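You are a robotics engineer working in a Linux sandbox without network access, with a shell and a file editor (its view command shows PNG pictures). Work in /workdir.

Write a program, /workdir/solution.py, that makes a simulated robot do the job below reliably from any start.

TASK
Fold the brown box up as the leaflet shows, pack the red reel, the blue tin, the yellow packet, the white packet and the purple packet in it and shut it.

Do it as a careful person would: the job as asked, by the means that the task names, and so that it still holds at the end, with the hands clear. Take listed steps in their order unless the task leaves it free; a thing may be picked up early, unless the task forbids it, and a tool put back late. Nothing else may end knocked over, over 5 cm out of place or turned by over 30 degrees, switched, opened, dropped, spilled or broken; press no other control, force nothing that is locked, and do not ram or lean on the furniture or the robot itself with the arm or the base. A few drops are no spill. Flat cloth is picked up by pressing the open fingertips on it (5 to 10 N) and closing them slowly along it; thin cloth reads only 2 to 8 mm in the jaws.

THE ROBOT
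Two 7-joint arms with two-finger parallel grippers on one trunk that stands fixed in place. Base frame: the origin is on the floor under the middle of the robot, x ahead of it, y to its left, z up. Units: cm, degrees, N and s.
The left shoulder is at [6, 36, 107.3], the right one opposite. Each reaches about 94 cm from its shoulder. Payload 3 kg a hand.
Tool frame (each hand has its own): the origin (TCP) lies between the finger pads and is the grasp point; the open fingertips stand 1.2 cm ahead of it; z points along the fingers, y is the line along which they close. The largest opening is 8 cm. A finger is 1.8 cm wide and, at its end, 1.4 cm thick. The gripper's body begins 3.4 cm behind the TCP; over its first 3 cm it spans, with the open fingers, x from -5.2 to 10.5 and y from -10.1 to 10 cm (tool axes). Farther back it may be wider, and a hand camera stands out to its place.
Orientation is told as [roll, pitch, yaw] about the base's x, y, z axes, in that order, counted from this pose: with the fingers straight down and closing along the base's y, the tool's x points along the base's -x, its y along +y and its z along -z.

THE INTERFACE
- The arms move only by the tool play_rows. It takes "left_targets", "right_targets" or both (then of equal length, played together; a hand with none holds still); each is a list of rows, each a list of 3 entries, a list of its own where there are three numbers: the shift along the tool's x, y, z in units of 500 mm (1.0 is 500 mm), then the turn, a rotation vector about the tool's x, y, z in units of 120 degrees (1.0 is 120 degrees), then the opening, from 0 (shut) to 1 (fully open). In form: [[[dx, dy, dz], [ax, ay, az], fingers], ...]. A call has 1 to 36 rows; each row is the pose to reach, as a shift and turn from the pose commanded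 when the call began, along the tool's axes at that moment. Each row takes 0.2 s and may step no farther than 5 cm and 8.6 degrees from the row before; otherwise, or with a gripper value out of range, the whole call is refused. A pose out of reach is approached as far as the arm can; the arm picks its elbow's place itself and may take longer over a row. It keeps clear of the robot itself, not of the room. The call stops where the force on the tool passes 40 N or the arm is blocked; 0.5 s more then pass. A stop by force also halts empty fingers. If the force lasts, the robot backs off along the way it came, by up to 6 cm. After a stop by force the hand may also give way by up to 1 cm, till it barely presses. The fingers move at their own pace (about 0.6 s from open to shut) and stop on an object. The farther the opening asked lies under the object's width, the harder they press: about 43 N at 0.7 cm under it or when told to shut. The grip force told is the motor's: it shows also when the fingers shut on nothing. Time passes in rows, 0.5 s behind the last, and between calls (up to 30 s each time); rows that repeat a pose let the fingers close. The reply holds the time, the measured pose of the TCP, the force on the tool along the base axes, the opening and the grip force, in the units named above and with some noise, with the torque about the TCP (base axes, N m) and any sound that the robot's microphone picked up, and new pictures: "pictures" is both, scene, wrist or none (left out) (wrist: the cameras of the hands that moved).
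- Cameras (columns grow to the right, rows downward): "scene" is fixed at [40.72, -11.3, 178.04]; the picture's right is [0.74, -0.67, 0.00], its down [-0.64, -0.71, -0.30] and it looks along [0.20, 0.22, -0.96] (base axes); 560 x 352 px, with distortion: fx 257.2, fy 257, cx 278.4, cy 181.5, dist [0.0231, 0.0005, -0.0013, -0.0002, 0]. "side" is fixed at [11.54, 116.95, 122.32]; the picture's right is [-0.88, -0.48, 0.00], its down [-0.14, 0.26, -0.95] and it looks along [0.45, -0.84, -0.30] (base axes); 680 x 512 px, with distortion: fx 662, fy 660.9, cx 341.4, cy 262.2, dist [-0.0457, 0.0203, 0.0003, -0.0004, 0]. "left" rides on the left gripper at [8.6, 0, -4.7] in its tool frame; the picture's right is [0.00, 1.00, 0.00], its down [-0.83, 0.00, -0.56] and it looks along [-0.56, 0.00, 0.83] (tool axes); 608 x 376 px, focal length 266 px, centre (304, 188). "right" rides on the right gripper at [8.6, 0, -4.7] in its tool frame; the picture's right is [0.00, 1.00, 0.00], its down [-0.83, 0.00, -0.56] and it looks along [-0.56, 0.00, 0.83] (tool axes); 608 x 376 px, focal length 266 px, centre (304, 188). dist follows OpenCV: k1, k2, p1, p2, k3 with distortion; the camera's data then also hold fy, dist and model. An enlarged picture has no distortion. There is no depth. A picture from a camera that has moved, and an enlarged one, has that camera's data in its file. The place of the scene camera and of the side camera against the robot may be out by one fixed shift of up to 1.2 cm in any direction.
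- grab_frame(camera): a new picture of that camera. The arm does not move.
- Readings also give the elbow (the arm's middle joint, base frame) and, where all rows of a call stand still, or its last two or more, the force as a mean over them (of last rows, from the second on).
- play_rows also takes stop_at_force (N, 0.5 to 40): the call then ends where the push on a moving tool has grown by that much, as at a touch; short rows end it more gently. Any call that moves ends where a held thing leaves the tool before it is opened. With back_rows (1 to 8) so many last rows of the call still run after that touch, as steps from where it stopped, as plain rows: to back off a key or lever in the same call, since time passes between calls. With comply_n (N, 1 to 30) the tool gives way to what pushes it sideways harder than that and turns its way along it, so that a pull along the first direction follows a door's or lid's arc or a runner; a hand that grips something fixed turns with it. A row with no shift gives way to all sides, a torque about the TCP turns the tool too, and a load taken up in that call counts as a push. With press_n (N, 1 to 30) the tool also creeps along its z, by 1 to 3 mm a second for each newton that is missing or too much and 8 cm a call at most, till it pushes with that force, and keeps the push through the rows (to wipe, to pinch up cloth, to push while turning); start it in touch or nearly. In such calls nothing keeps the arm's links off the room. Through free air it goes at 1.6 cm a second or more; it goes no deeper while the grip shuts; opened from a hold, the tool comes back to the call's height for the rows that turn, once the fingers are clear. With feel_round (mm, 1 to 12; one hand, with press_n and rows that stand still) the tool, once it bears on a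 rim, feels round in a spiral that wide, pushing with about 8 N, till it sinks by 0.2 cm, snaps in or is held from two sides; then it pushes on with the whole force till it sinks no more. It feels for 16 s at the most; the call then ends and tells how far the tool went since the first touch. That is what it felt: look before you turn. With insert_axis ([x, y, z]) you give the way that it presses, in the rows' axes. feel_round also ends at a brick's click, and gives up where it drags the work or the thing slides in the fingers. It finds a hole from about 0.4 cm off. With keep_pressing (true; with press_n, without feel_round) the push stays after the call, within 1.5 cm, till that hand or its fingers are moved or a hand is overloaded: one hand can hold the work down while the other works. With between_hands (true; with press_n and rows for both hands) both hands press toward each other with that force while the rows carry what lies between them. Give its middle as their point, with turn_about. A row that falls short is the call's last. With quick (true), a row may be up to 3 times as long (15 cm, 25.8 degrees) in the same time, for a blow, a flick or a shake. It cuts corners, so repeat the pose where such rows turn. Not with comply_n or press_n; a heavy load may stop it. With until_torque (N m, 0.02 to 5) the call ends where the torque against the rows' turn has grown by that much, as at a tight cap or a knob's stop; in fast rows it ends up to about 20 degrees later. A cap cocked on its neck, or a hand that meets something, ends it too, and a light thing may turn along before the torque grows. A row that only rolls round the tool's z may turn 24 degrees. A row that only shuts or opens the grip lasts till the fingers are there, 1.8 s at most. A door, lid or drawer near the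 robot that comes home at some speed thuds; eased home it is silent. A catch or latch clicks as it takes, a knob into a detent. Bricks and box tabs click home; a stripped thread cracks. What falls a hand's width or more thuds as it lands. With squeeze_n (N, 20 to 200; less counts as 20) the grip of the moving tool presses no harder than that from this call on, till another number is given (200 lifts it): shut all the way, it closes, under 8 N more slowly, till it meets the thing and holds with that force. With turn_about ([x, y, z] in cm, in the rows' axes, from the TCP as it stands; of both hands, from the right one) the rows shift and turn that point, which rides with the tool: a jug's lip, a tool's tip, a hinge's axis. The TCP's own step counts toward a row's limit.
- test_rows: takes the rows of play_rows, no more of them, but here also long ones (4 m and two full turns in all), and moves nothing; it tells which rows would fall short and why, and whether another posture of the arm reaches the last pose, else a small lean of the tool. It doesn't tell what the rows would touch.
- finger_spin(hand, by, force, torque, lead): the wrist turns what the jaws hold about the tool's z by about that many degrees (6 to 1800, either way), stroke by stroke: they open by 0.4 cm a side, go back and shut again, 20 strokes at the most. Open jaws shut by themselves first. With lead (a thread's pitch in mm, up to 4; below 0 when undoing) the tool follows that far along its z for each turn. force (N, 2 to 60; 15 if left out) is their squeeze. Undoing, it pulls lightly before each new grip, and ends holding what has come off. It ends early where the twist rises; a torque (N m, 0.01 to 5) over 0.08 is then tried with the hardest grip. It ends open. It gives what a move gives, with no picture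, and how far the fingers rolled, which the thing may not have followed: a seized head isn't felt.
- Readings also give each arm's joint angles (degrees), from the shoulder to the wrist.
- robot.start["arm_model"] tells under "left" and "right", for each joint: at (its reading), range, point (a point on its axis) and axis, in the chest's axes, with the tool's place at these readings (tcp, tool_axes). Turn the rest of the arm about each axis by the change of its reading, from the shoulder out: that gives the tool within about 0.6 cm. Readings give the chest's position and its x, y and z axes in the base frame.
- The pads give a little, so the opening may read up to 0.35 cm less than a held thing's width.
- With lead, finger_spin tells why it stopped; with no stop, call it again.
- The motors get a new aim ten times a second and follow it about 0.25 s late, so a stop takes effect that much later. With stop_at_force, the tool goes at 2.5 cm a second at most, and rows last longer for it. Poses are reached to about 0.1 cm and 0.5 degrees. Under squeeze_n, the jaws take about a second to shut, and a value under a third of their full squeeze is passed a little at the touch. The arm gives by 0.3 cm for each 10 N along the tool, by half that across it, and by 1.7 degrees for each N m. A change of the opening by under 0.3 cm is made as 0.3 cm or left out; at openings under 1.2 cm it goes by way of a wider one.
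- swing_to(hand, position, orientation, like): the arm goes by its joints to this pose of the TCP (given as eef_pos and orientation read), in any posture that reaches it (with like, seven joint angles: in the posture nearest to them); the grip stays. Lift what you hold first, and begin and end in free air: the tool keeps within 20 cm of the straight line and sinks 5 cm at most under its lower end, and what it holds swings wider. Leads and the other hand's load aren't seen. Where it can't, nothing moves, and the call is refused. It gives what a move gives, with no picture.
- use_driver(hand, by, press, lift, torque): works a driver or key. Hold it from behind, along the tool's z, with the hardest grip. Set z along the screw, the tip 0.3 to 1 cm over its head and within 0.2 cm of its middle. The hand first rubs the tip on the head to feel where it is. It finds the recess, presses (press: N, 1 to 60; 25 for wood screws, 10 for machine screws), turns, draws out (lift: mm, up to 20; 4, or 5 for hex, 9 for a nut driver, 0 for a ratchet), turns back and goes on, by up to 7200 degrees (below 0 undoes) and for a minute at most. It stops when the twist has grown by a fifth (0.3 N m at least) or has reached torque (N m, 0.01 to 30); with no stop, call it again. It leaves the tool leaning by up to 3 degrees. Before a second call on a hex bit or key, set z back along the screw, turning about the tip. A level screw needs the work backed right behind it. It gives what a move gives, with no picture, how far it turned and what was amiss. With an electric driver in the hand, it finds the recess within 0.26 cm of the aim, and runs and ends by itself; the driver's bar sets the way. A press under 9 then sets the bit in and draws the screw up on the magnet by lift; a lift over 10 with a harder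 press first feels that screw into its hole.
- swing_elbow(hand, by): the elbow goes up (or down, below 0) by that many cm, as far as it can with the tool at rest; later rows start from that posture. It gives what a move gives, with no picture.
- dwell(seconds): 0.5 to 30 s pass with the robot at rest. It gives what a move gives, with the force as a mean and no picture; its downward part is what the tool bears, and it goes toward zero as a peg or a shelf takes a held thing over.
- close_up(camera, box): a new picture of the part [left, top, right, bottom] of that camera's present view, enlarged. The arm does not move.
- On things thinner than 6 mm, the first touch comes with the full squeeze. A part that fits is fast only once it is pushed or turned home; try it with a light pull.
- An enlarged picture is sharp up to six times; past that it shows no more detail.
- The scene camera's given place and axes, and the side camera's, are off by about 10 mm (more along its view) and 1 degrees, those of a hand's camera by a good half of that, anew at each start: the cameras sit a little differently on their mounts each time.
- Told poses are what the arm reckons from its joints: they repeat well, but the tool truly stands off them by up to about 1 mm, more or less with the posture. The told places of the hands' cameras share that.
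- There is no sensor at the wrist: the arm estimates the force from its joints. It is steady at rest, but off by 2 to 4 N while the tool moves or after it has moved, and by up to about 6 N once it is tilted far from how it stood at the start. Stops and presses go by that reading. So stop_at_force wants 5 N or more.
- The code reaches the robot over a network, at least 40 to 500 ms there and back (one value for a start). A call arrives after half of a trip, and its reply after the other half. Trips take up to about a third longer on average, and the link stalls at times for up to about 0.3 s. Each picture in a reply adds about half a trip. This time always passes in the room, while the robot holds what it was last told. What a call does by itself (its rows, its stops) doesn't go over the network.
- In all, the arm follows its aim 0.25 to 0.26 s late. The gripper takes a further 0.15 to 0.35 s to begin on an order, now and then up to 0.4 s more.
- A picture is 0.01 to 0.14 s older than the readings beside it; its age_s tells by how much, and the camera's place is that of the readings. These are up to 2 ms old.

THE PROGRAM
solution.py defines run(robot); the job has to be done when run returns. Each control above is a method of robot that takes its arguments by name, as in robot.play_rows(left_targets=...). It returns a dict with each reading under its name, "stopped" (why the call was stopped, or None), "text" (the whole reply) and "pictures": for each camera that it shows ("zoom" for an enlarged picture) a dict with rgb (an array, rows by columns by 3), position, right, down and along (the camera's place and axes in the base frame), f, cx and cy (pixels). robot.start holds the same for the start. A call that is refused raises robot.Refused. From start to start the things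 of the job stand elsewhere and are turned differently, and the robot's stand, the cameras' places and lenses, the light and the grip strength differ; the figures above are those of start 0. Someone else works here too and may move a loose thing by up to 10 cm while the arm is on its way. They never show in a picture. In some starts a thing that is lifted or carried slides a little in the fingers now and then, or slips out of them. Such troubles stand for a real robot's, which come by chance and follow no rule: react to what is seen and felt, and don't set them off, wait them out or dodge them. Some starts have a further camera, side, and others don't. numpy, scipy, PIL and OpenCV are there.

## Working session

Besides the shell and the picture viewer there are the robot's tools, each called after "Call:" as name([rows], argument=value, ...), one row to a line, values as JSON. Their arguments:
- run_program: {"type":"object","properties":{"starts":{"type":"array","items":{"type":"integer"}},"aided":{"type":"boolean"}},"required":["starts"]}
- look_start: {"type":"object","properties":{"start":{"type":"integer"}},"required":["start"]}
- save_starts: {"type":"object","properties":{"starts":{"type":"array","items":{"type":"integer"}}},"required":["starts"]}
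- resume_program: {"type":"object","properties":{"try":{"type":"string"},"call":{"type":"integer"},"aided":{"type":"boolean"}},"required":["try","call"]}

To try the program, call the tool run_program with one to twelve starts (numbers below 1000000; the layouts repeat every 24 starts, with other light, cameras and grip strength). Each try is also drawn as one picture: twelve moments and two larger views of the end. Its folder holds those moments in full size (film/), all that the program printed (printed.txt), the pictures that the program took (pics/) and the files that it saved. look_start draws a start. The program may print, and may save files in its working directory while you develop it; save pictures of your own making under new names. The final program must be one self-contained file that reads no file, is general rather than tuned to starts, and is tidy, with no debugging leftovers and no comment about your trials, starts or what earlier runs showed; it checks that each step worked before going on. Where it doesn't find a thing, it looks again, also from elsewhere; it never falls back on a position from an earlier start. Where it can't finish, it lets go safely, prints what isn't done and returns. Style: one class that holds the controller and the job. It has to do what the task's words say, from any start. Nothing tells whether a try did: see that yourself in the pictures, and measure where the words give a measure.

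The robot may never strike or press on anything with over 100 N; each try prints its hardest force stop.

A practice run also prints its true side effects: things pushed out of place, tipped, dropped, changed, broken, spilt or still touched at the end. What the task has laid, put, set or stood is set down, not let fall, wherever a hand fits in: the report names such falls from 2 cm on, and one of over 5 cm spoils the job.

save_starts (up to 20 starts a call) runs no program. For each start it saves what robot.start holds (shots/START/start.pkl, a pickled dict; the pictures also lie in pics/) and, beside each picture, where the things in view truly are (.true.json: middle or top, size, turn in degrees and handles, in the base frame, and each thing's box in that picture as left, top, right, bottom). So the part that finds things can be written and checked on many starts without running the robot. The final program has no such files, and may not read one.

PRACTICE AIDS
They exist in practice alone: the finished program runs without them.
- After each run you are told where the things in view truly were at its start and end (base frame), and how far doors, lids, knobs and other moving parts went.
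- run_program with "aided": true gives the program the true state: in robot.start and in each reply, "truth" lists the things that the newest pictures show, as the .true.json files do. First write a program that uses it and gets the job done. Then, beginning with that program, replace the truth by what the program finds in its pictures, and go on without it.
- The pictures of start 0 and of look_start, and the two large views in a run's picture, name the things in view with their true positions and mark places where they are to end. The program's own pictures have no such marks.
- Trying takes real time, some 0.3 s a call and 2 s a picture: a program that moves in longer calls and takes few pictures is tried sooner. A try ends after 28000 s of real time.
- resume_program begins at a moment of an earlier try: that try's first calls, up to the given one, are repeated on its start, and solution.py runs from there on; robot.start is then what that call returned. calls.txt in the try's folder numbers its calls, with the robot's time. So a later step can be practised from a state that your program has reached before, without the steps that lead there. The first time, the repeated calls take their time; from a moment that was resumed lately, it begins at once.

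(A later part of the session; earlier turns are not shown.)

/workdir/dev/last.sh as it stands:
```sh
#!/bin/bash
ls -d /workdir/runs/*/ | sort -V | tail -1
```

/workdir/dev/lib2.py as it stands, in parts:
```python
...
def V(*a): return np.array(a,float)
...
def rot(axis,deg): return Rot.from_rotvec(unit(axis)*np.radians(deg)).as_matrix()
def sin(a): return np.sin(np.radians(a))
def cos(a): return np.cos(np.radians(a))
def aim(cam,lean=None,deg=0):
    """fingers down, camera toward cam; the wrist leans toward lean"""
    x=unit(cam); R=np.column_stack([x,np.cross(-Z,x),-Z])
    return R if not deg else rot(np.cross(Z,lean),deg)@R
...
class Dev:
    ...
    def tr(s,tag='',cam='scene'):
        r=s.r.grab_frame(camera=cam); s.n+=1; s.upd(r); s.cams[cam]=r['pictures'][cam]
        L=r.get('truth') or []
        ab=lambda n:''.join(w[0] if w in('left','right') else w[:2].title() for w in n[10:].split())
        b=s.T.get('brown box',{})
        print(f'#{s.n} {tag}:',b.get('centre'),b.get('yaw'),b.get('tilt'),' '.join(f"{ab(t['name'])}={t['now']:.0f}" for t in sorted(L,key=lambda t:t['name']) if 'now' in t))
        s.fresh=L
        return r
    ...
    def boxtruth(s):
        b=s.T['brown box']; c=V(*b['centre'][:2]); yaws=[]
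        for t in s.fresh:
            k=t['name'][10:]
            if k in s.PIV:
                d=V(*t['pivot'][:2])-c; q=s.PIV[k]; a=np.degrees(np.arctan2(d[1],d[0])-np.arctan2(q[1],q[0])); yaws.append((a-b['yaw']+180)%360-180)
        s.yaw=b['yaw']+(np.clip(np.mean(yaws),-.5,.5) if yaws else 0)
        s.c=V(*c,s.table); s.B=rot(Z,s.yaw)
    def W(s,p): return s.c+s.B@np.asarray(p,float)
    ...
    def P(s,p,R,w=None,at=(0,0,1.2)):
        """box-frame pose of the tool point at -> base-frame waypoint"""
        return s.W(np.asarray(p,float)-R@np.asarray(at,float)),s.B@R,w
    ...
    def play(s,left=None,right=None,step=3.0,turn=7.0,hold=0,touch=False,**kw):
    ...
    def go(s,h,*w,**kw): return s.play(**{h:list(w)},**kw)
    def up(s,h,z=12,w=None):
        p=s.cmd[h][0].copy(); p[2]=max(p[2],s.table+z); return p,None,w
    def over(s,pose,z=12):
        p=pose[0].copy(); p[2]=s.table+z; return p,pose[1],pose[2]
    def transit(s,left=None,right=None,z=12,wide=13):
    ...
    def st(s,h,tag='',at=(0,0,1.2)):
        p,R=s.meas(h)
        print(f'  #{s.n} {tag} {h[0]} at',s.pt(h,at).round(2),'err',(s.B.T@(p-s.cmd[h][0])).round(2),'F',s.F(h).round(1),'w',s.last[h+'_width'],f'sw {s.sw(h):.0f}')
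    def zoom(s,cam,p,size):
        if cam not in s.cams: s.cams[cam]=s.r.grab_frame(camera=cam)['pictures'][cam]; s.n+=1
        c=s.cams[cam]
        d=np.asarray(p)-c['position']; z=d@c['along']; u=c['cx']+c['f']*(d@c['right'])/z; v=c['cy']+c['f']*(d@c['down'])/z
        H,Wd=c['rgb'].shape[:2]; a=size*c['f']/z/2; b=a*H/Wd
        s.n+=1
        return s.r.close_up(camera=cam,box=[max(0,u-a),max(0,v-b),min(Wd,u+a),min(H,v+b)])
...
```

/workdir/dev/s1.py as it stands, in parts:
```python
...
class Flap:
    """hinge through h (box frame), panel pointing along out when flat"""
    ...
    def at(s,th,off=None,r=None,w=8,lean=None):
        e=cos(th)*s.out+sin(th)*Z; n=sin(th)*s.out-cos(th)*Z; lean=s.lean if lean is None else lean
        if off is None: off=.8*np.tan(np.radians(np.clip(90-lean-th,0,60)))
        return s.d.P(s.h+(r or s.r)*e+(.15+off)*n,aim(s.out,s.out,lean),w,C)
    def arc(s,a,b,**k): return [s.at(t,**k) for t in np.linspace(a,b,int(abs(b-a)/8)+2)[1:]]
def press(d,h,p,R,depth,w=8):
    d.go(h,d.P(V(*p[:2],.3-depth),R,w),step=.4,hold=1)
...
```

```bash
cd /workdir
sed -n 108,112p runs/022_start18/calls.txt
cat > dev/s3.py <<'EOF'
def drag(d,c,yaw,pl=V(-3,-12,.3),pr=V(-6,18,.3)):
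    RL,RR=aim(-Y),aim(Y)
    d.transit(d.over(d.P(pl,RL,0),2.3),d.over(d.P(pr,RR,0),2.3))
    dn=V(0,0,-.4)
    d.play([d.P(pl+dn,RL)],[d.P(pr+dn,RR)],step=.4,hold=1)
    c0,y0=d.c.copy(),d.yaw; yaw=y0+(yaw-y0+180)%360-180; A=[];B=[]
    for f in np.linspace(0,1.08,6)[1:]:
        d.c=c0+f*(V(*c,74)-c0); d.B=rot(Z,y0+f*(yaw-y0)); A.append(d.P(pl+dn,RL)); B.append(d.P(pr+dn,RR))
    d.play(A,B,step=.8,hold=1)
    d.play([d.up('left')],[d.up('right')]); d.tr('dragged'); d.boxtruth()
def front(d,push='left',hold='right',x=0.):
    t=-Y; h=V(x,-8.65,.15); RH=aim(-X); hp=d.P((0,8.3,.3),RH,8)
    f=Flap(d,(12.4,-8.65,.15),t,10.0); a=f.at(0,1.3,13)
    d.transit(**{push:d.over(a,5),hold:d.over(hp,2.2)}); press(d,hold,(0,8.3),RH,.8); d.st(hold)
    d.go(push,a,f.at(0,1.3),*f.arc(0,75),step=1,hold=3); d.st(push,75,C); d.tr()
    d.go(push,*f.arc(75,40),f.at(25,r=14),step=1.5); d.tr('rest')
    R0=aim(X); k=np.sign(R0[:,1]@Y)
    def G(p,roll=0,w=8,th=1.18): return d.P(p,aim(X,t,roll),w,(0,k*(w/2+th),1.2))
    def A(a,r=10,w=0): return G(h+r*(cos(a)*t+sin(a)*Z)+np.interp(a,[20,50,65],[.8,.5,.15])*(sin(a)*t-cos(a)*Z),25,w)
    d.transit(**{push:A(15,14)})
    d.go(push,*[A(v) for v in range(20,86,5)],step=1); d.st(push,85,(0,k*1.18,1.2)); d.tr()
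    d.go(push,A(80,w=8),step=.5,hold=2); d.go(push,A(90,w=8),step=.6,hold=1); d.tr()
    def Bp(f,r=3.8):
        e=cos(f)*Z+sin(f)*Y; n=-cos(f)*Y+sin(f)*Z
        return h+5.31*Z+.67*(cos(f/2)*Z+sin(f/2)*Y)+r*e+.15*n
    def Bq(f): return G(Bp(f),np.interp(f,[60,110],[25,0]),8,1.18*np.clip((105-f)/30,0,1))
    d.go(push,*[Bq(f) for f in range(0,61,10)],step=.7,hold=1); d.st(push,60); d.tr(); d.zoom('side',d.W([0,-5,7]),45)
    p=d.cmd[hold][0]; d.go(hold,(p+1.5*Z,None,None),(p+6*Z+d.B@Y*2,None,None),(p+10*Z+d.B@Y*12,None,None)); d.tr('alone')
    d.go(push,*[Bq(f) for f in range(70,101,10)],step=.6,hold=1); d.st(push,100); d.tr(); d.zoom('side',d.W([0,-5,4]),35)
    d.go(push,*[Bq(f) for f in range(110,141,10)],step=.6,hold=1); d.st(push,140); d.tr(); d.zoom('side',d.W([0,-5,4]),35)
    yi=Bp(140)[1]
    for w in(5.5,3.8,2.4,1.5,.6):
        yo=np.interp(w,[3.8,5.5],[-8.8,yi-5.5]); d.go(push,d.P((x,yo+w/2,2.6),R0,w),step=.5,hold=2); d.st(push,w); d.tr()
    d.zoom('side',d.W([0,-5,4]),35)
    d.go(push,(None,None,3),hold=3); d.go(push,d.up(push)); d.tr('free'); d.zoom('side',d.W([0,0,4]),45)
EOF
cat > dev/e12.py <<'EOF'
def main(d):
    d.go('right',d.up('right'))
    drag(d,(50.3,5),181)
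    front(d)
EOF
cat dev/lib2.py dev/s1.py dev/s2.py dev/s3.py dev/e12.py > solution.py
```

```text
108 192.3 s play_rows
109 195.1 s play_rows
110 195.2 s grab_frame
111 195.3 s close_up
112 196.8 s play_rows
```

Call:
resume_program(try="022_start18", call=110, aided=true)

```text
start 18: the program ran to its end; ended at 202 s after 7 calls; force stops 1, the hardest at 61 N; side effects: none; picture: runs/023_start18/film.png
truly, at the start (base frame, cm): brown box middle [62.7, -2.3, 74.1], turned 174.0 degrees; red reel middle [55.1, 31.9, 74.9], turned 101.0 degrees; brown box inside top [62.7, -2.5, 74.3], turned 174.0 degrees; blue tin middle [82.2, 17.5, 74.9], turned 138.0 degrees; yellow packet middle [85.5, 4.7, 74.9], turned -98.0 degrees; white packet middle [63.6, -46.1, 74.8], turned -78.0 degrees; purple packet middle [74.8, -43.0, 74.9], turned 38.0 degrees; brown box lid middle [60.4, -24.3, 74.1], turned to 0.0 degrees (shut 90.0, open 0.0); brown box inner wall middle [64.5, 14.8, 74.1], turned to -0.0 degrees (shut 90.0, open 0.0); brown box wall top middle [64.2, 11.9, 74.1], turned to -0.0 degrees (shut 90.0, open 0.0); brown box front wall middle [63.8, 9.0, 74.1], turned to -0.0 degrees (shut 90.0, open 0.0); brown box lid flap middle [59.3, -34.6, 74.1], turned to 0.0 degrees (shut 90.0, open 0.0); brown box right front ear middle [51.1, 10.2, 74.1], turned to -0.0 degrees (shut 90.0, open 0.0); brown box back wall middle [61.5, -13.6, 74.1], turned to -0.0 degrees (shut 90.0, open 0.0); brown box right lid wing middle [48.7, -23.5, 74.1], turned to 0.0 degrees (shut 90.0, open 0.0); brown box left lid wing middle [72.1, -25.9, 74.1], turned to 0.0 degrees (shut 90.0, open 0.0)
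truly, at the end (base frame, cm): brown box middle [54.8, 2.7, 74.2], turned 152.0 degrees; red reel middle [55.1, 31.9, 74.9], turned 101.0 degrees; brown box inside top [54.7, 2.5, 74.3], turned 152.0 degrees; blue tin middle [82.2, 17.5, 74.9], turned 138.0 degrees; yellow packet middle [85.5, 4.7, 74.9], turned -98.0 degrees; white packet middle [63.6, -46.1, 74.8], turned -78.0 degrees; purple packet middle [74.8, -43.0, 74.9], turned 38.0 degrees; brown box front wall middle [60.1, 12.7, 74.1], turned to -0.0 degrees (shut 90.0, open 0.0); brown box wall top middle [61.5, 15.3, 74.2], turned to 0.1 degrees (shut 90.0, open 0.0); brown box left front ear middle [65.7, 6.6, 77.3], turned to 85.2 degrees (shut 90.0, open 0.0); brown box inner wall middle [62.9, 17.9, 74.2], turned to -0.0 degrees (shut 90.0, open 0.0); brown box lid middle [44.4, -16.8, 74.2], turned to -0.0 degrees (shut 90.0, open 0.0); brown box left lid wing middle [54.6, -22.7, 74.2], turned to 1.4 degrees (shut 90.0, open 0.0); brown box back wall middle [49.4, -7.3, 74.2], turned to 0.0 degrees (shut 90.0, open 0.0); brown box left back ear middle [57.6, -8.6, 77.3], turned to 83.6 degrees (shut 90.0, open 0.0); brown box right front ear middle [51.9, 14.0, 77.3], turned to 83.8 degrees (shut 90.0, open 0.0)
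truly, parts that move: brown box lid turns from 90 (shut) to 0 (open) degrees: 0 at the start, -0.9 to 0 on the way, -0 at the end; brown box inner wall turns from 90 (shut) to 0 (open) degrees: -0 at the start, -0 to -0 on the way, -0 at the end; brown box wall top turns from 90 (shut) to 0 (open) degrees: -0 at the start, -0 to 0.1 on the way, 0.1 at the end; brown box front wall turns from 90 (shut) to 0 (open) degrees: -0 at the start, -0 to 0.1 on the way, -0 at the end; brown box lid flap turns from 90 (shut) to 0 (open) degrees: 0 at the start, 0 to 0 on the way, 0 at the end; brown box right front ear turns from 90 (shut) to 0 (open) degrees: -0 at the start, -0.9 to 148.9 on the way, 83.8 at the end; brown box back wall turns from 90 (shut) to 0 (open) degrees: -0 at the start, -0 to 0.7 on the way, 0 at the end; brown box right lid wing turns from 90 (shut) to 0 (open) degrees: 0 at the start, 0 to 0 on the way, 0 at the end
```

```bash
cd /workdir; cat $(sh dev/last.sh)/log.txt; ls $(sh dev/last.sh)/pics/*zoom.png
```

```text
#1 start: [54.8, 2.7, 74.1] 152.0 0 BaWa=-0 FrWa=0 lBaEa=84 lSi=79 Li=0 rBaEa=83 rFrEa=84 rSi=78 WaTo=0
  #4 ! stopped in row 4 (right hand): the force on the tool passed its limit at 61 N (the readings are from after the stop); the commanded pose is now the measured one
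TROUBLE blocked
  #4  l at [ -2.9  -11.96   1.04] err [0. 0. 0.] F [0.2 0.5 1.1] w 0.0 sw 17
  #4  r at [-5.81 18.13  0.32] err [0. 0. 0.] F [ 1.2 -0.4  0.8] w 0.0 sw 16
#5 trouble: [54.8, 2.7, 74.2] 152.0 0 BaWa=0 FrWa=-0 InWa=-0 lBaEa=84 lFrEa=85 lLiWi=1 Li=-0 rFrEa=84 WaTo=0
/workdir/runs/023_start18//pics/147_zoom.png
```

```bash
cd /workdir && ls && cat dev/lib2.py
```

```text
dev
pics
runs
shots
solution.py
start0
import numpy as np, cv2, json
from scipy.spatial.transform import Rotation as Rot
np.set_printoptions(suppress=True,linewidth=200)
DOWN=np.diag([-1.,1.,-1.]); X,Y,Z=np.eye(3)
def print(*a,**k):
    with open('log.txt','a') as f: f.write(' '.join(str(x) for x in a)+'\n')
def V(*a): return np.array(a,float)
def unit(a): return np.asarray(a,float)/np.linalg.norm(a)
def rot(axis,deg): return Rot.from_rotvec(unit(axis)*np.radians(deg)).as_matrix()
def sin(a): return np.sin(np.radians(a))
def cos(a): return np.cos(np.radians(a))
def aim(cam,lean=None,deg=0):
    """fingers down, camera toward cam; the wrist leans toward lean"""
    x=unit(cam); R=np.column_stack([x,np.cross(-Z,x),-Z])
    return R if not deg else rot(np.cross(Z,lean),deg)@R
MID={'left':-76.,'right':75.}
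def split(h,R):
    u=-R[:,2]; ax=np.cross(Z,u); n=np.linalg.norm(ax); sw=ax/n*np.arctan2(n,u[2]) if n>1e-9 else np.zeros(3)
    T=Rot.from_rotvec(-sw).as_matrix()@R@DOWN; yaw=np.degrees(np.arctan2(T[1,0],T[0,0]))
    return np.r_[np.degrees(sw[:2]),(yaw-MID[h]+180)%360-180+MID[h]]
def join(o): return Rot.from_rotvec([o[0],o[1],0],degrees=True).as_matrix()@rot(Z,o[2])@DOWN
class Trouble(Exception): pass
def boxes(w):
    B=[(-2.2,2.2,-10.1,10.1,-6,-3.4),(-3.1,3.1,-10.1,10.1,-10,-6),(-5.2,-3,-1.3,1.3,-8.5,-4.5),(7.3,10.6,-1.4,1.4,-8.5,-5.2),(3,7.3,-.6,.6,-10.3,-7.3),(-4.2,4.2,-8.8,4.2,-15,-10),(-1,1,4,10,-12.5,-10),(-4.5,4.5,-4.5,4.5,-25,-15)]
    for k in(1,-1): B+=[(-.9,.9,*sorted((k*w/2,k*(w/2+1.18))),-.8,1.2),(-1.05,1.05,*sorted((k*w/2,k*(w/2+2.6))),-3.4,-.8)]
    return np.array(B).reshape(-1,3,2)
_G=np.array([(a,b,c) for a in(0,.5,1) for b in np.linspace(0,1,7) for c in(0,.5,1)])
def cloud(w):
    B=boxes(w); return (B[:,None,:,0]+_G[None]*(B[:,None,:,1]-B[:,None,:,0])).reshape(-1,3)
def gap(a,b):
    out=[]
    for (p,R,w),(q,S,v) in((a,b),(b,a)):
        P=(cloud(w)@R.T+p-q)@S; B=boxes(v); D=np.maximum(B[None,:,:,0]-P[:,None],P[:,None]-B[None,:,:,1])
        out.append((np.linalg.norm(np.maximum(D,0),axis=2)+np.minimum(D.max(2),0)).min())
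    return min(out)
MODEL={'left': {'at': [1.87, -3.38, 1.23, 128.09, 0.06, 55.29, 3.04], 'range': [[-164.0, 164.0], [-99.0, 99.0], [-164.0, 164.0], [6.0, 174.0], [-164.0, 164.0], [-33.0, 179.0], [-209.0, 119.0]], 'point': [[6.0, 36.0, 0.0], [6.0, 36.0, 0.0], [4.14, 36.06, 31.55], [12.36, 35.61, 32.03], [48.57, 33.67, 16.94], [48.57, 33.67, 16.94], [57.36, 33.21, 6.24]], 'axis': [[0.0, 0.0, -1.0], [0.0327, 0.9995, 0.0], [0.0589, -0.0019, -0.9983], [0.0541, 0.9985, 0.0013], [-0.8208, 0.0437, 0.5695], [0.0534, 0.9986, 0.0003], [0.0, -0.0003, 1.0]], 'tcp': [57.36, 33.21, -3.76], 'tool_axes': [[-1.0, 0.0004, 0.0], [0.0004, 1.0, 0.0003], [0.0, 0.0003, -1.0]]}, 'right': {'at': [31.5, -15.4, 9.08, 134.57, 2.76, 60.64, 38.91], 'range': [[-164.0, 164.0], [-99.0, 99.0], [-164.0, 164.0], [6.0, 174.0], [-164.0, 164.0], [-33.0, 179.0], [-209.0, 119.0]], 'point': [[6.0, -36.0, 0.0], [6.0, -36.0, 0.0], [-1.16, -40.38, 30.47], [4.86, -35.17, 32.63], [33.81, -11.3, 21.01], [33.81, -11.3, 21.01], [40.66, -5.77, 10.31]], 'axis': [[0.0, 0.0, 1.0], [-0.5224, 0.8527, 0.0], [-0.2265, -0.1388, 0.9641], [-0.6456, 0.7626, -0.0419], [0.6785, 0.5475, -0.4897], [-0.6279, 0.7783, 0.0001], [0.0004, 0.0005, -1.0]], 'tcp': [40.66, -5.77, 0.31], 'tool_axes': [[-1.0, 0.0003, -0.0004], [0.0003, 1.0, 0.0005], [0.0004, 0.0005, -1.0]]}}
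def fk(h,q):
    m=MODEL[h]; R=np.eye(3); t=V(0,0,107.3); P=[]; A=[]
    for a,p,dq in zip(m['axis'],np.array(m['point']),np.asarray(q)-m['at']):
        P.append(R@p+t); A.append(R@a); S=rot(a,dq); t=t+R@(p-S@p); R=R@S
    return R@m['tcp']+t,R@np.array(m['tool_axes']).T,np.array(P),np.array(A)
def swivel(h,P):
    u=unit(P[4]-P[1]); side=unit(np.cross(Z,u)); e=P[3]-P[1]
    return np.degrees(np.arctan2(e@side,e@np.cross(u,side)))*(1 if h=='left' else -1)
def ik(h,p,R,sw,q0):
    from scipy.optimize import least_squares
    def f(q):
        a,S,P,_=fk(h,q); return np.r_[a-p,Rot.from_matrix(S@R.T).as_rotvec(degrees=True)*.5,(swivel(h,P)-sw)*.1]
    lo,hi=np.array(MODEL[h]['range']).T
    r=least_squares(f,np.clip(q0,lo+6,hi-6),bounds=(lo+5,hi-5),max_nfev=40); return r.x,r.fun
class Dev:
    def __init__(s,robot):
        s.r=robot; s.last=robot.start; s.cmd={}; s.T={}; s.n=0; s.cams={}
        for h in('left','right'): s.sync(h); s.cmd[h][2]=s.last[h+'_width']
        s.table=74.0; s.upd(robot.start); s.tr('start'); s.boxtruth()
    def upd(s,r):
        for t in r.get('truth') or []: s.T[t['name']]=t
    def meas(s,h):
        return np.array(s.last[h+'_eef_pos']),Rot.from_euler('xyz',s.last[h+'_orientation'],degrees=True).as_matrix()@DOWN
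    def sync(s,h):
        p,R=s.meas(h); s.cmd[h]=[p,R,s.cmd[h][2] if h in s.cmd else 8.]
    def F(s,h): return s.B.T@np.array(s.last[h+'_contact_force'])
    def ang(s,n): return s.T['brown box '+n]['now']
    def tr(s,tag='',cam='scene'):
        r=s.r.grab_frame(camera=cam); s.n+=1; s.upd(r); s.cams[cam]=r['pictures'][cam]
        L=r.get('truth') or []
        ab=lambda n:''.join(w[0] if w in('left','right') else w[:2].title() for w in n[10:].split())
        b=s.T.get('brown box',{})
        print(f'#{s.n} {tag}:',b.get('centre'),b.get('yaw'),b.get('tilt'),' '.join(f"{ab(t['name'])}={t['now']:.0f}" for t in sorted(L,key=lambda t:t['name']) if 'now' in t))
        s.fresh=L
        return r
    PIV={'right side':(10.15,0),'left side':(-10.15,0),'front wall':(0,-8.65),'back wall':(0,8.65)}
    def boxtruth(s):
        b=s.T['brown box']; c=V(*b['centre'][:2]); yaws=[]
        for t in s.fresh:
            k=t['name'][10:]
            if k in s.PIV:
                d=V(*t['pivot'][:2])-c; q=s.PIV[k]; a=np.degrees(np.arctan2(d[1],d[0])-np.arctan2(q[1],q[0])); yaws.append((a-b['yaw']+180)%360-180)
        s.yaw=b['yaw']+(np.clip(np.mean(yaws),-.5,.5) if yaws else 0)
        s.c=V(*c,s.table); s.B=rot(Z,s.yaw)
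    def W(s,p): return s.c+s.B@np.asarray(p,float)
    def L(s,p): return s.B.T@(np.asarray(p)-s.c)
    def P(s,p,R,w=None,at=(0,0,1.2)):
        """box-frame pose of the tool point at -> base-frame waypoint"""
        return s.W(np.asarray(p,float)-R@np.asarray(at,float)),s.B@R,w
    def pt(s,h,at=(0,0,1.2)):
        p,R=s.meas(h); return s.L(p+R@np.asarray(at,float))
    def play(s,left=None,right=None,step=3.0,turn=7.0,hold=0,touch=False,**kw):
        paths={h:w for h,w in(('left',left),('right',right)) if w}
        n=max(len(w) for w in paths.values())
        cur={h:tuple(s.cmd[h]) for h in paths}; rows={h:[] for h in paths}
        for i in range(n):
            tg={h:tuple(c if a is None else a for a,c in zip(w[min(i,len(w)-1)],cur[h])) for h,w in paths.items()}
            o={h:(split(h,cur[h][1]),split(h,tg[h][1])) for h in paths}
            k=max(1,*(int(np.ceil(max(np.linalg.norm(tg[h][0]-cur[h][0])/step,np.linalg.norm(o[h][1]-o[h][0])/turn)-1e-6)) for h in paths))
            for h in paths:
                for j in range(1,k+1):
                    f=j/k; rows[h].append((cur[h][0]+f*(tg[h][0]-cur[h][0]),join(o[h][0]+f*(o[h][1]-o[h][0])),cur[h][2]+f*(tg[h][2]-cur[h][2])))
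                cur[h]=tg[h]
        for h in paths: rows[h]+=[rows[h][-1]]*hold
        N=len(next(iter(rows.values())))
        at=lambda h,i:rows[h][i] if h in rows else tuple(s.cmd[h])
        g=min((gap(at('left',i),at('right',i)),i) for i in range(N))
        if g[0]<1.5: print(f'  #{s.n+1} hands {g[0]:.1f} apart in row {g[1]} of {N}')
        if g[0]<0: raise Trouble('hands would meet')
        for a in range(0,N,36):
            args={}
            for h in paths:
                p0,R0,_=s.cmd[h]
                args[h+'_targets']=[[(R0.T@(p-p0)/50).tolist(),(Rot.from_matrix(R0.T@R).as_rotvec(degrees=True)/120).tolist(),float(np.clip(w/8,0,1))] for p,R,w in rows[h][a:a+36]]
            r=s.r.play_rows(**args,**kw); s.last=r; s.n+=1; s.upd(r)
            for h in paths: s.cmd[h]=list(rows[h][a:a+36][-1])
            extra=[l for l in r['text'].split('\n') if l.strip() and not l.startswith(('t:','left_','right_','chest','left joints','right joints','stops so far'))]
            if extra: print(f'  #{s.n} !',' | '.join(extra)[:260])
            short='out of reach' in r['text']
            if r['stopped'] or short or 'press_n' in kw or 'comply_n' in kw:
                for h in paths: s.sync(h)
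                if short or (r['stopped'] and not touch): raise Trouble('blocked')
                if r['stopped']: break
        return r
    def go(s,h,*w,**kw): return s.play(**{h:list(w)},**kw)
    def up(s,h,z=12,w=None):
        p=s.cmd[h][0].copy(); p[2]=max(p[2],s.table+z); return p,None,w
    def over(s,pose,z=12):
        p=pose[0].copy(); p[2]=s.table+z; return p,pose[1],pose[2]
    def transit(s,left=None,right=None,z=12,wide=13):
        W={}
        for h,q,k in(('left',left,1),('right',right,-1)):
            if q is None: continue
            a=s.up(h,z); b=s.over(q,max(z,q[0][2]-s.table)); mid=(a[0]+b[0])/2
            mid[1]=k*max(k*mid[1],min(k*mid[1]+wide,k*s.c[1]+17))
            W[h]=[a,(mid,join((split(h,s.cmd[h][1])+split(h,q[1]))/2),None),b]
        for h in W:
            if s.sw(h)<-10: s.go(h,W[h][0]); s.elbow(h)
        s.play(**W,step=4,turn=8)
        for h in W:
            if not 12<s.sw(h)<55 or s.last[h+'_joint angles'][1]<0: s.elbow(h)
        s.play(**{h:[q] for h,q in(('left',left),('right',right)) if q is not None})
    def sw(s,h): return swivel(h,fk(h,s.last[h+'_joint angles'])[2])
    def elbow(s,h,sw=30):
        p,R=s.meas(h); q0=np.array(s.last[h+'_joint angles']); best=None
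        for g in(q0*[0,0,0,1,0,1,1]+[-40,40,70,0,-45,0,0],):
            q,e=ik(h,p,R,sw,g); c=np.abs(e).max()*200+np.abs(q-q0).max()
            if best is None or c<best[0]: best=c,q
        t=s.last['t']; r=s.r.swing_to(hand=h,position=p.tolist(),orientation=s.last[h+'_orientation'],like=best[1].tolist()); s.n+=1; s.last=r; s.sync(h)
        print(f'  #{s.n} elbow {h} {q0} -> {best[1].round()} got',r[h+'_joint angles'],f"sw {s.sw(h):.0f} in {r['t']-t:.1f}s",r['stopped'])
    def st(s,h,tag='',at=(0,0,1.2)):
        p,R=s.meas(h)
        print(f'  #{s.n} {tag} {h[0]} at',s.pt(h,at).round(2),'err',(s.B.T@(p-s.cmd[h][0])).round(2),'F',s.F(h).round(1),'w',s.last[h+'_width'],f'sw {s.sw(h):.0f}')
    def zoom(s,cam,p,size):
        if cam not in s.cams: s.cams[cam]=s.r.grab_frame(camera=cam)['pictures'][cam]; s.n+=1
        c=s.cams[cam]
        d=np.asarray(p)-c['position']; z=d@c['along']; u=c['cx']+c['f']*(d@c['right'])/z; v=c['cy']+c['f']*(d@c['down'])/z
        H,Wd=c['rgb'].shape[:2]; a=size*c['f']/z/2; b=a*H/Wd
        s.n+=1
        return s.r.close_up(camera=cam,box=[max(0,u-a),max(0,v-b),min(Wd,u+a),min(H,v+b)])
def run(robot):
    d=Dev(robot)
    try: main(d)
    except Trouble as e:
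        print('TROUBLE',e); d.st('left'); d.st('right'); d.tr('trouble'); d.zoom('side',d.W([0,0,8]),70)
```

```bash
cd /workdir && cat dev/s1.py dev/s2.py dev/s3.py dev/e12.py; cat dev/last.sh; ls dev
```

```text
C=(-.9,0,1.2)
class Flap:
    """hinge through h (box frame), panel pointing along out when flat"""
    def __init__(s,d,h,out,r,lean=35): s.d,s.h,s.out,s.r,s.lean=d,V(*h),out,r,lean
    def at(s,th,off=None,r=None,w=8,lean=None):
        e=cos(th)*s.out+sin(th)*Z; n=sin(th)*s.out-cos(th)*Z; lean=s.lean if lean is None else lean
        if off is None: off=.8*np.tan(np.radians(np.clip(90-lean-th,0,60)))
        return s.d.P(s.h+(r or s.r)*e+(.15+off)*n,aim(s.out,s.out,lean),w,C)
    def arc(s,a,b,**k): return [s.at(t,**k) for t in np.linspace(a,b,int(abs(b-a)/8)+2)[1:]]
def press(d,h,p,R,depth,w=8):
    d.go(h,d.P(V(*p[:2],.3-depth),R,w),step=.4,hold=1)
def reverse_far(d):
    RH=aim(-X); hp=d.P((-12,0,.3),RH,8); f=Flap(d,(-10.15,0,.15),X,24.8)
    q=f.at(0,1.4,27)
    d.play([d.up('left'),d.over(q),q,f.at(0,1.4)],[d.up('right'),d.over(hp),d.over(hp,2.2)])
    press(d,'right',(-12,0),RH,.7); d.st('right')
    for a,b in((0,25),(25,50)):
        d.go('left',*f.arc(a,b),step=1.5,hold=1); d.st('left',b,C); d.st('right'); d.tr()
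    d.zoom('side',d.W([0,5,8]),70)
    d.go('left',*f.arc(50,0),f.at(0,1.6),f.at(0,1.6,27),step=1.5)
    d.play([d.over(q)],[d.over(hp,2.2),d.over(hp)]); d.tr('pre'); d.boxtruth()
def side(d,push,hold,sx,t0):
    out=sx*X; RH=aim(-out); f=Flap(d,(10.15*sx,0,.15),out,4.5)
    hp=d.P(-3*out+.3*Z,RH,8)
    if t0: a=d.P(17*out+1.2*Z,aim(out,out,35),8,C); b=d.P(14.6*out+1.2*Z,aim(out,out,35),8,C)
    else: a=f.at(0,1.4,7); b=f.at(0,1.4)
    d.play(**{push:[d.up(push),d.over(a),d.over(a,4),a],hold:[d.up(hold),d.over(hp),d.over(hp,2.2)]})
    press(d,hold,-3*out,RH,1.0); d.st(hold)
    d.go(push,b,*f.arc(t0,141),step=.7,hold=1); d.st(push,141,C); d.st(hold); d.tr()
    d.r.dwell(seconds=5); d.n+=1
    d.go(push,*f.arc(141,65),step=1.2)
    d.play(**{push:[f.at(65,r=7),d.over(f.at(65,r=7))],hold:[d.over(hp,2.2),d.over(hp)]}); d.tr('off'); d.boxtruth()
def ears(d,push,hold,sy,phi=144,y=7.0):
    t=sy*Y; RH=aim(-X*(1 if hold=='right' else -1)); hp=d.P(-y*t+.3*Z,RH,8)
    d.transit(**{hold:d.over(hp,2.2),push:d.P(16*t-8*X+10*Z,aim(t,t,25),4.5)})
    press(d,hold,-y*t,RH,.8); d.st(hold)
    for sx in(-1,1):
        out=sx*X; s=80; u=cos(s)*out+sin(s)*Z; m=-sin(s)*out+cos(s)*Z
        R=rot(np.cross(Z,out),90-s)@aim(t,t,25); k=np.sign(R[:,1]@m); h=10.15*out+8.31*t+.15*Z
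        def E(f,w=4.5,r=3.4,up=3.5,off=0):
            th=1.18*np.clip((100-f)/20,0,1)
            return d.P(h+up*u+r*(cos(f)*t+sin(f)*m)+(.15+off)*(sin(f)*t-cos(f)*m),R,w,(-.9,k*(w/2+th),1.2))
        a=E(0,off=1.2)
        d.go(push,d.over(a,10),a)
        d.go(push,*[E(f) for f in range(0,61,15)],step=.9); d.st(push,60)
        d.go(push,*[E(f) for f in (75,90,102)],step=.9); d.st(push,100); d.tr()
        def pinch(f): return E(f,3.4*sin(f)+.15*abs(cos(f))+.15)
        for f in(112,128): d.go(push,pinch(f),step=.4,hold=1)
        e=pinch(phi); d.go(push,e,step=.3,hold=2); d.st(push,'pinch'); d.tr()
        if sx>0: d.zoom('side',d.W(h+2*Z),30)
        d.r.dwell(seconds=4); d.n+=1
        d.go(push,pinch(128),pinch(112),step=.4,hold=1); d.go(push,E(102),E(85),E(65),E(65,up=7),d.over(E(65),10),step=1.2); d.tr('ear')
    return hp
def front(d,push='left',hold='right',x=0.):
    t=-Y; R0=aim(X); k=np.sign(R0[:,1]@Y); h=V(x,-8.65,.15)
    def G(p,roll=0,w=8,th=1.18): return d.P(p,aim(X,t,roll),w,(0,k*(w/2+th),1.2))
    d.go(push,d.P((5,-20,10),aim(t,t,25))); d.transit(**{push:G(V(x,-20.8,1))})
    d.go(push,G(V(x,-20.5,-.12)),step=.3,hold=1); d.st(push,'down',(0,k*5.18,1.2)); F0=d.F(push)
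    for y in(-19.4,-19.15,-19,-18.85):
        d.go(push,G(V(x,y,-.12)),step=.3,hold=1); d.st(push,y,(0,k*5.18,1.2))
        if (d.F(push)-F0)@t>11: break
    r0=-y-8.65
    def A(a):
        r=np.interp(a,[0,30,65],[r0,r0+.1,10.0]); off=np.interp(a,[0,30,50,65,90],[.27,.3,.5,.3,.15])
        return G(h+r*(cos(a)*t+sin(a)*Z)+off*(sin(a)*t-cos(a)*Z),np.interp(a,[10,60],[0,25]))
    for a,b in((0,12),(12,40),(40,90)):
        d.go(push,*[A(v) for v in np.linspace(a,b,7)[1:]],step=.4 if b<20 else 1,hold=1); d.st(push,b,(0,k*5.18,1.2)); d.tr()
        if d.ang('front wall')<b/3: raise Trouble('slipped')
    def Bp(f,r=3.8):
        e=cos(f)*Z+sin(f)*Y; n=-cos(f)*Y+sin(f)*Z
        return h+5.31*Z+.67*(cos(f/2)*Z+sin(f/2)*Y)+r*e+.15*n
    def Bq(f): return G(Bp(f),np.interp(f,[60,110],[25,0]),8,1.18*np.clip((105-f)/30,0,1))
    d.go(push,*[Bq(f) for f in range(0,61,10)],step=.7,hold=1); d.st(push,60); d.tr(); d.zoom('side',d.W([0,-5,7]),45)
    p=d.cmd[hold][0]; d.go(hold,(p+1.5*Z,None,None),(p+8*Z,None,None),(p+10*Z+d.B@Y*10,None,None)); d.tr('alone')
    d.go(push,*[Bq(f) for f in range(70,101,10)],step=.6,hold=1); d.st(push,100); d.tr(); d.zoom('side',d.W([0,-5,4]),35)
    d.go(push,*[Bq(f) for f in range(110,141,10)],step=.6,hold=1); d.st(push,140); d.tr(); d.zoom('side',d.W([0,-5,4]),35)
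    yi=Bp(140)[1]
    for w in(5.5,3.8,2.4,1.5,.6):
        yo=np.interp(w,[3.8,5.5],[-8.8,yi-5.5]); d.go(push,d.P((x,yo+w/2,2.6),R0,w),step=.5,hold=2); d.st(push,w); d.tr()
    d.zoom('side',d.W([0,-5,4]),35)
    d.go(push,(None,None,3),hold=3); d.go(push,d.up(push)); d.tr('free'); d.zoom('side',d.W([0,0,4]),45)
def drag(d,c,yaw,pl=V(-3,-12,.3),pr=V(-6,18,.3)):
    RL,RR=aim(-Y),aim(Y)
    d.transit(d.over(d.P(pl,RL,0),2.3),d.over(d.P(pr,RR,0),2.3))
    dn=V(0,0,-.4)
    d.play([d.P(pl+dn,RL)],[d.P(pr+dn,RR)],step=.4,hold=1)
    c0,y0=d.c.copy(),d.yaw; yaw=y0+(yaw-y0+180)%360-180; A=[];B=[]
    for f in np.linspace(0,1.08,6)[1:]:
        d.c=c0+f*(V(*c,74)-c0); d.B=rot(Z,y0+f*(yaw-y0)); A.append(d.P(pl+dn,RL)); B.append(d.P(pr+dn,RR))
    d.play(A,B,step=.8,hold=1)
    d.play([d.up('left')],[d.up('right')]); d.tr('dragged'); d.boxtruth()
def front(d,push='left',hold='right',x=0.):
    t=-Y; h=V(x,-8.65,.15); RH=aim(-X); hp=d.P((0,8.3,.3),RH,8)
    f=Flap(d,(12.4,-8.65,.15),t,10.0); a=f.at(0,1.3,13)
    d.transit(**{push:d.over(a,5),hold:d.over(hp,2.2)}); press(d,hold,(0,8.3),RH,.8); d.st(hold)
    d.go(push,a,f.at(0,1.3),*f.arc(0,75),step=1,hold=3); d.st(push,75,C); d.tr()
    d.go(push,*f.arc(75,40),f.at(25,r=14),step=1.5); d.tr('rest')
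    R0=aim(X); k=np.sign(R0[:,1]@Y)
    def G(p,roll=0,w=8,th=1.18): return d.P(p,aim(X,t,roll),w,(0,k*(w/2+th),1.2))
    def A(a,r=10,w=0): return G(h+r*(cos(a)*t+sin(a)*Z)+np.interp(a,[20,50,65],[.8,.5,.15])*(sin(a)*t-cos(a)*Z),25,w)
    d.transit(**{push:A(15,14)})
    d.go(push,*[A(v) for v in range(20,86,5)],step=1); d.st(push,85,(0,k*1.18,1.2)); d.tr()
    d.go(push,A(80,w=8),step=.5,hold=2); d.go(push,A(90,w=8),step=.6,hold=1); d.tr()
    def Bp(f,r=3.8):
        e=cos(f)*Z+sin(f)*Y; n=-cos(f)*Y+sin(f)*Z
        return h+5.31*Z+.67*(cos(f/2)*Z+sin(f/2)*Y)+r*e+.15*n
    def Bq(f): return G(Bp(f),np.interp(f,[60,110],[25,0]),8,1.18*np.clip((105-f)/30,0,1))
    d.go(push,*[Bq(f) for f in range(0,61,10)],step=.7,hold=1); d.st(push,60); d.tr(); d.zoom('side',d.W([0,-5,7]),45)
    p=d.cmd[hold][0]; d.go(hold,(p+1.5*Z,None,None),(p+6*Z+d.B@Y*2,None,None),(p+10*Z+d.B@Y*12,None,None)); d.tr('alone')
    d.go(push,*[Bq(f) for f in range(70,101,10)],step=.6,hold=1); d.st(push,100); d.tr(); d.zoom('side',d.W([0,-5,4]),35)
    d.go(push,*[Bq(f) for f in range(110,141,10)],step=.6,hold=1); d.st(push,140); d.tr(); d.zoom('side',d.W([0,-5,4]),35)
    yi=Bp(140)[1]
    for w in(5.5,3.8,2.4,1.5,.6):
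        yo=np.interp(w,[3.8,5.5],[-8.8,yi-5.5]); d.go(push,d.P((x,yo+w/2,2.6),R0,w),step=.5,hold=2); d.st(push,w); d.tr()
    d.zoom('side',d.W([0,-5,4]),35)
    d.go(push,(None,None,3),hold=3); d.go(push,d.up(push)); d.tr('free'); d.zoom('side',d.W([0,0,4]),45)
def main(d):
    d.go('right',d.up('right'))
    drag(d,(50.3,5),181)
    front(d)
#!/bin/bash
ls -d /workdir/runs/*/ | sort -V | tail -1
dump.py
e1.py
e10.py
e11.py
e12.py
e2.py
e3.py
e4.py
e5.py
e6.py
e7.py
e8.py
e9.py
geo.py
last.sh
lib.py
lib2.py
m0.png
m1.png
mont.py
ortho.py
outline.py
s1.py
s2.py
s3.py
sum.py
t.png
tile.py
```

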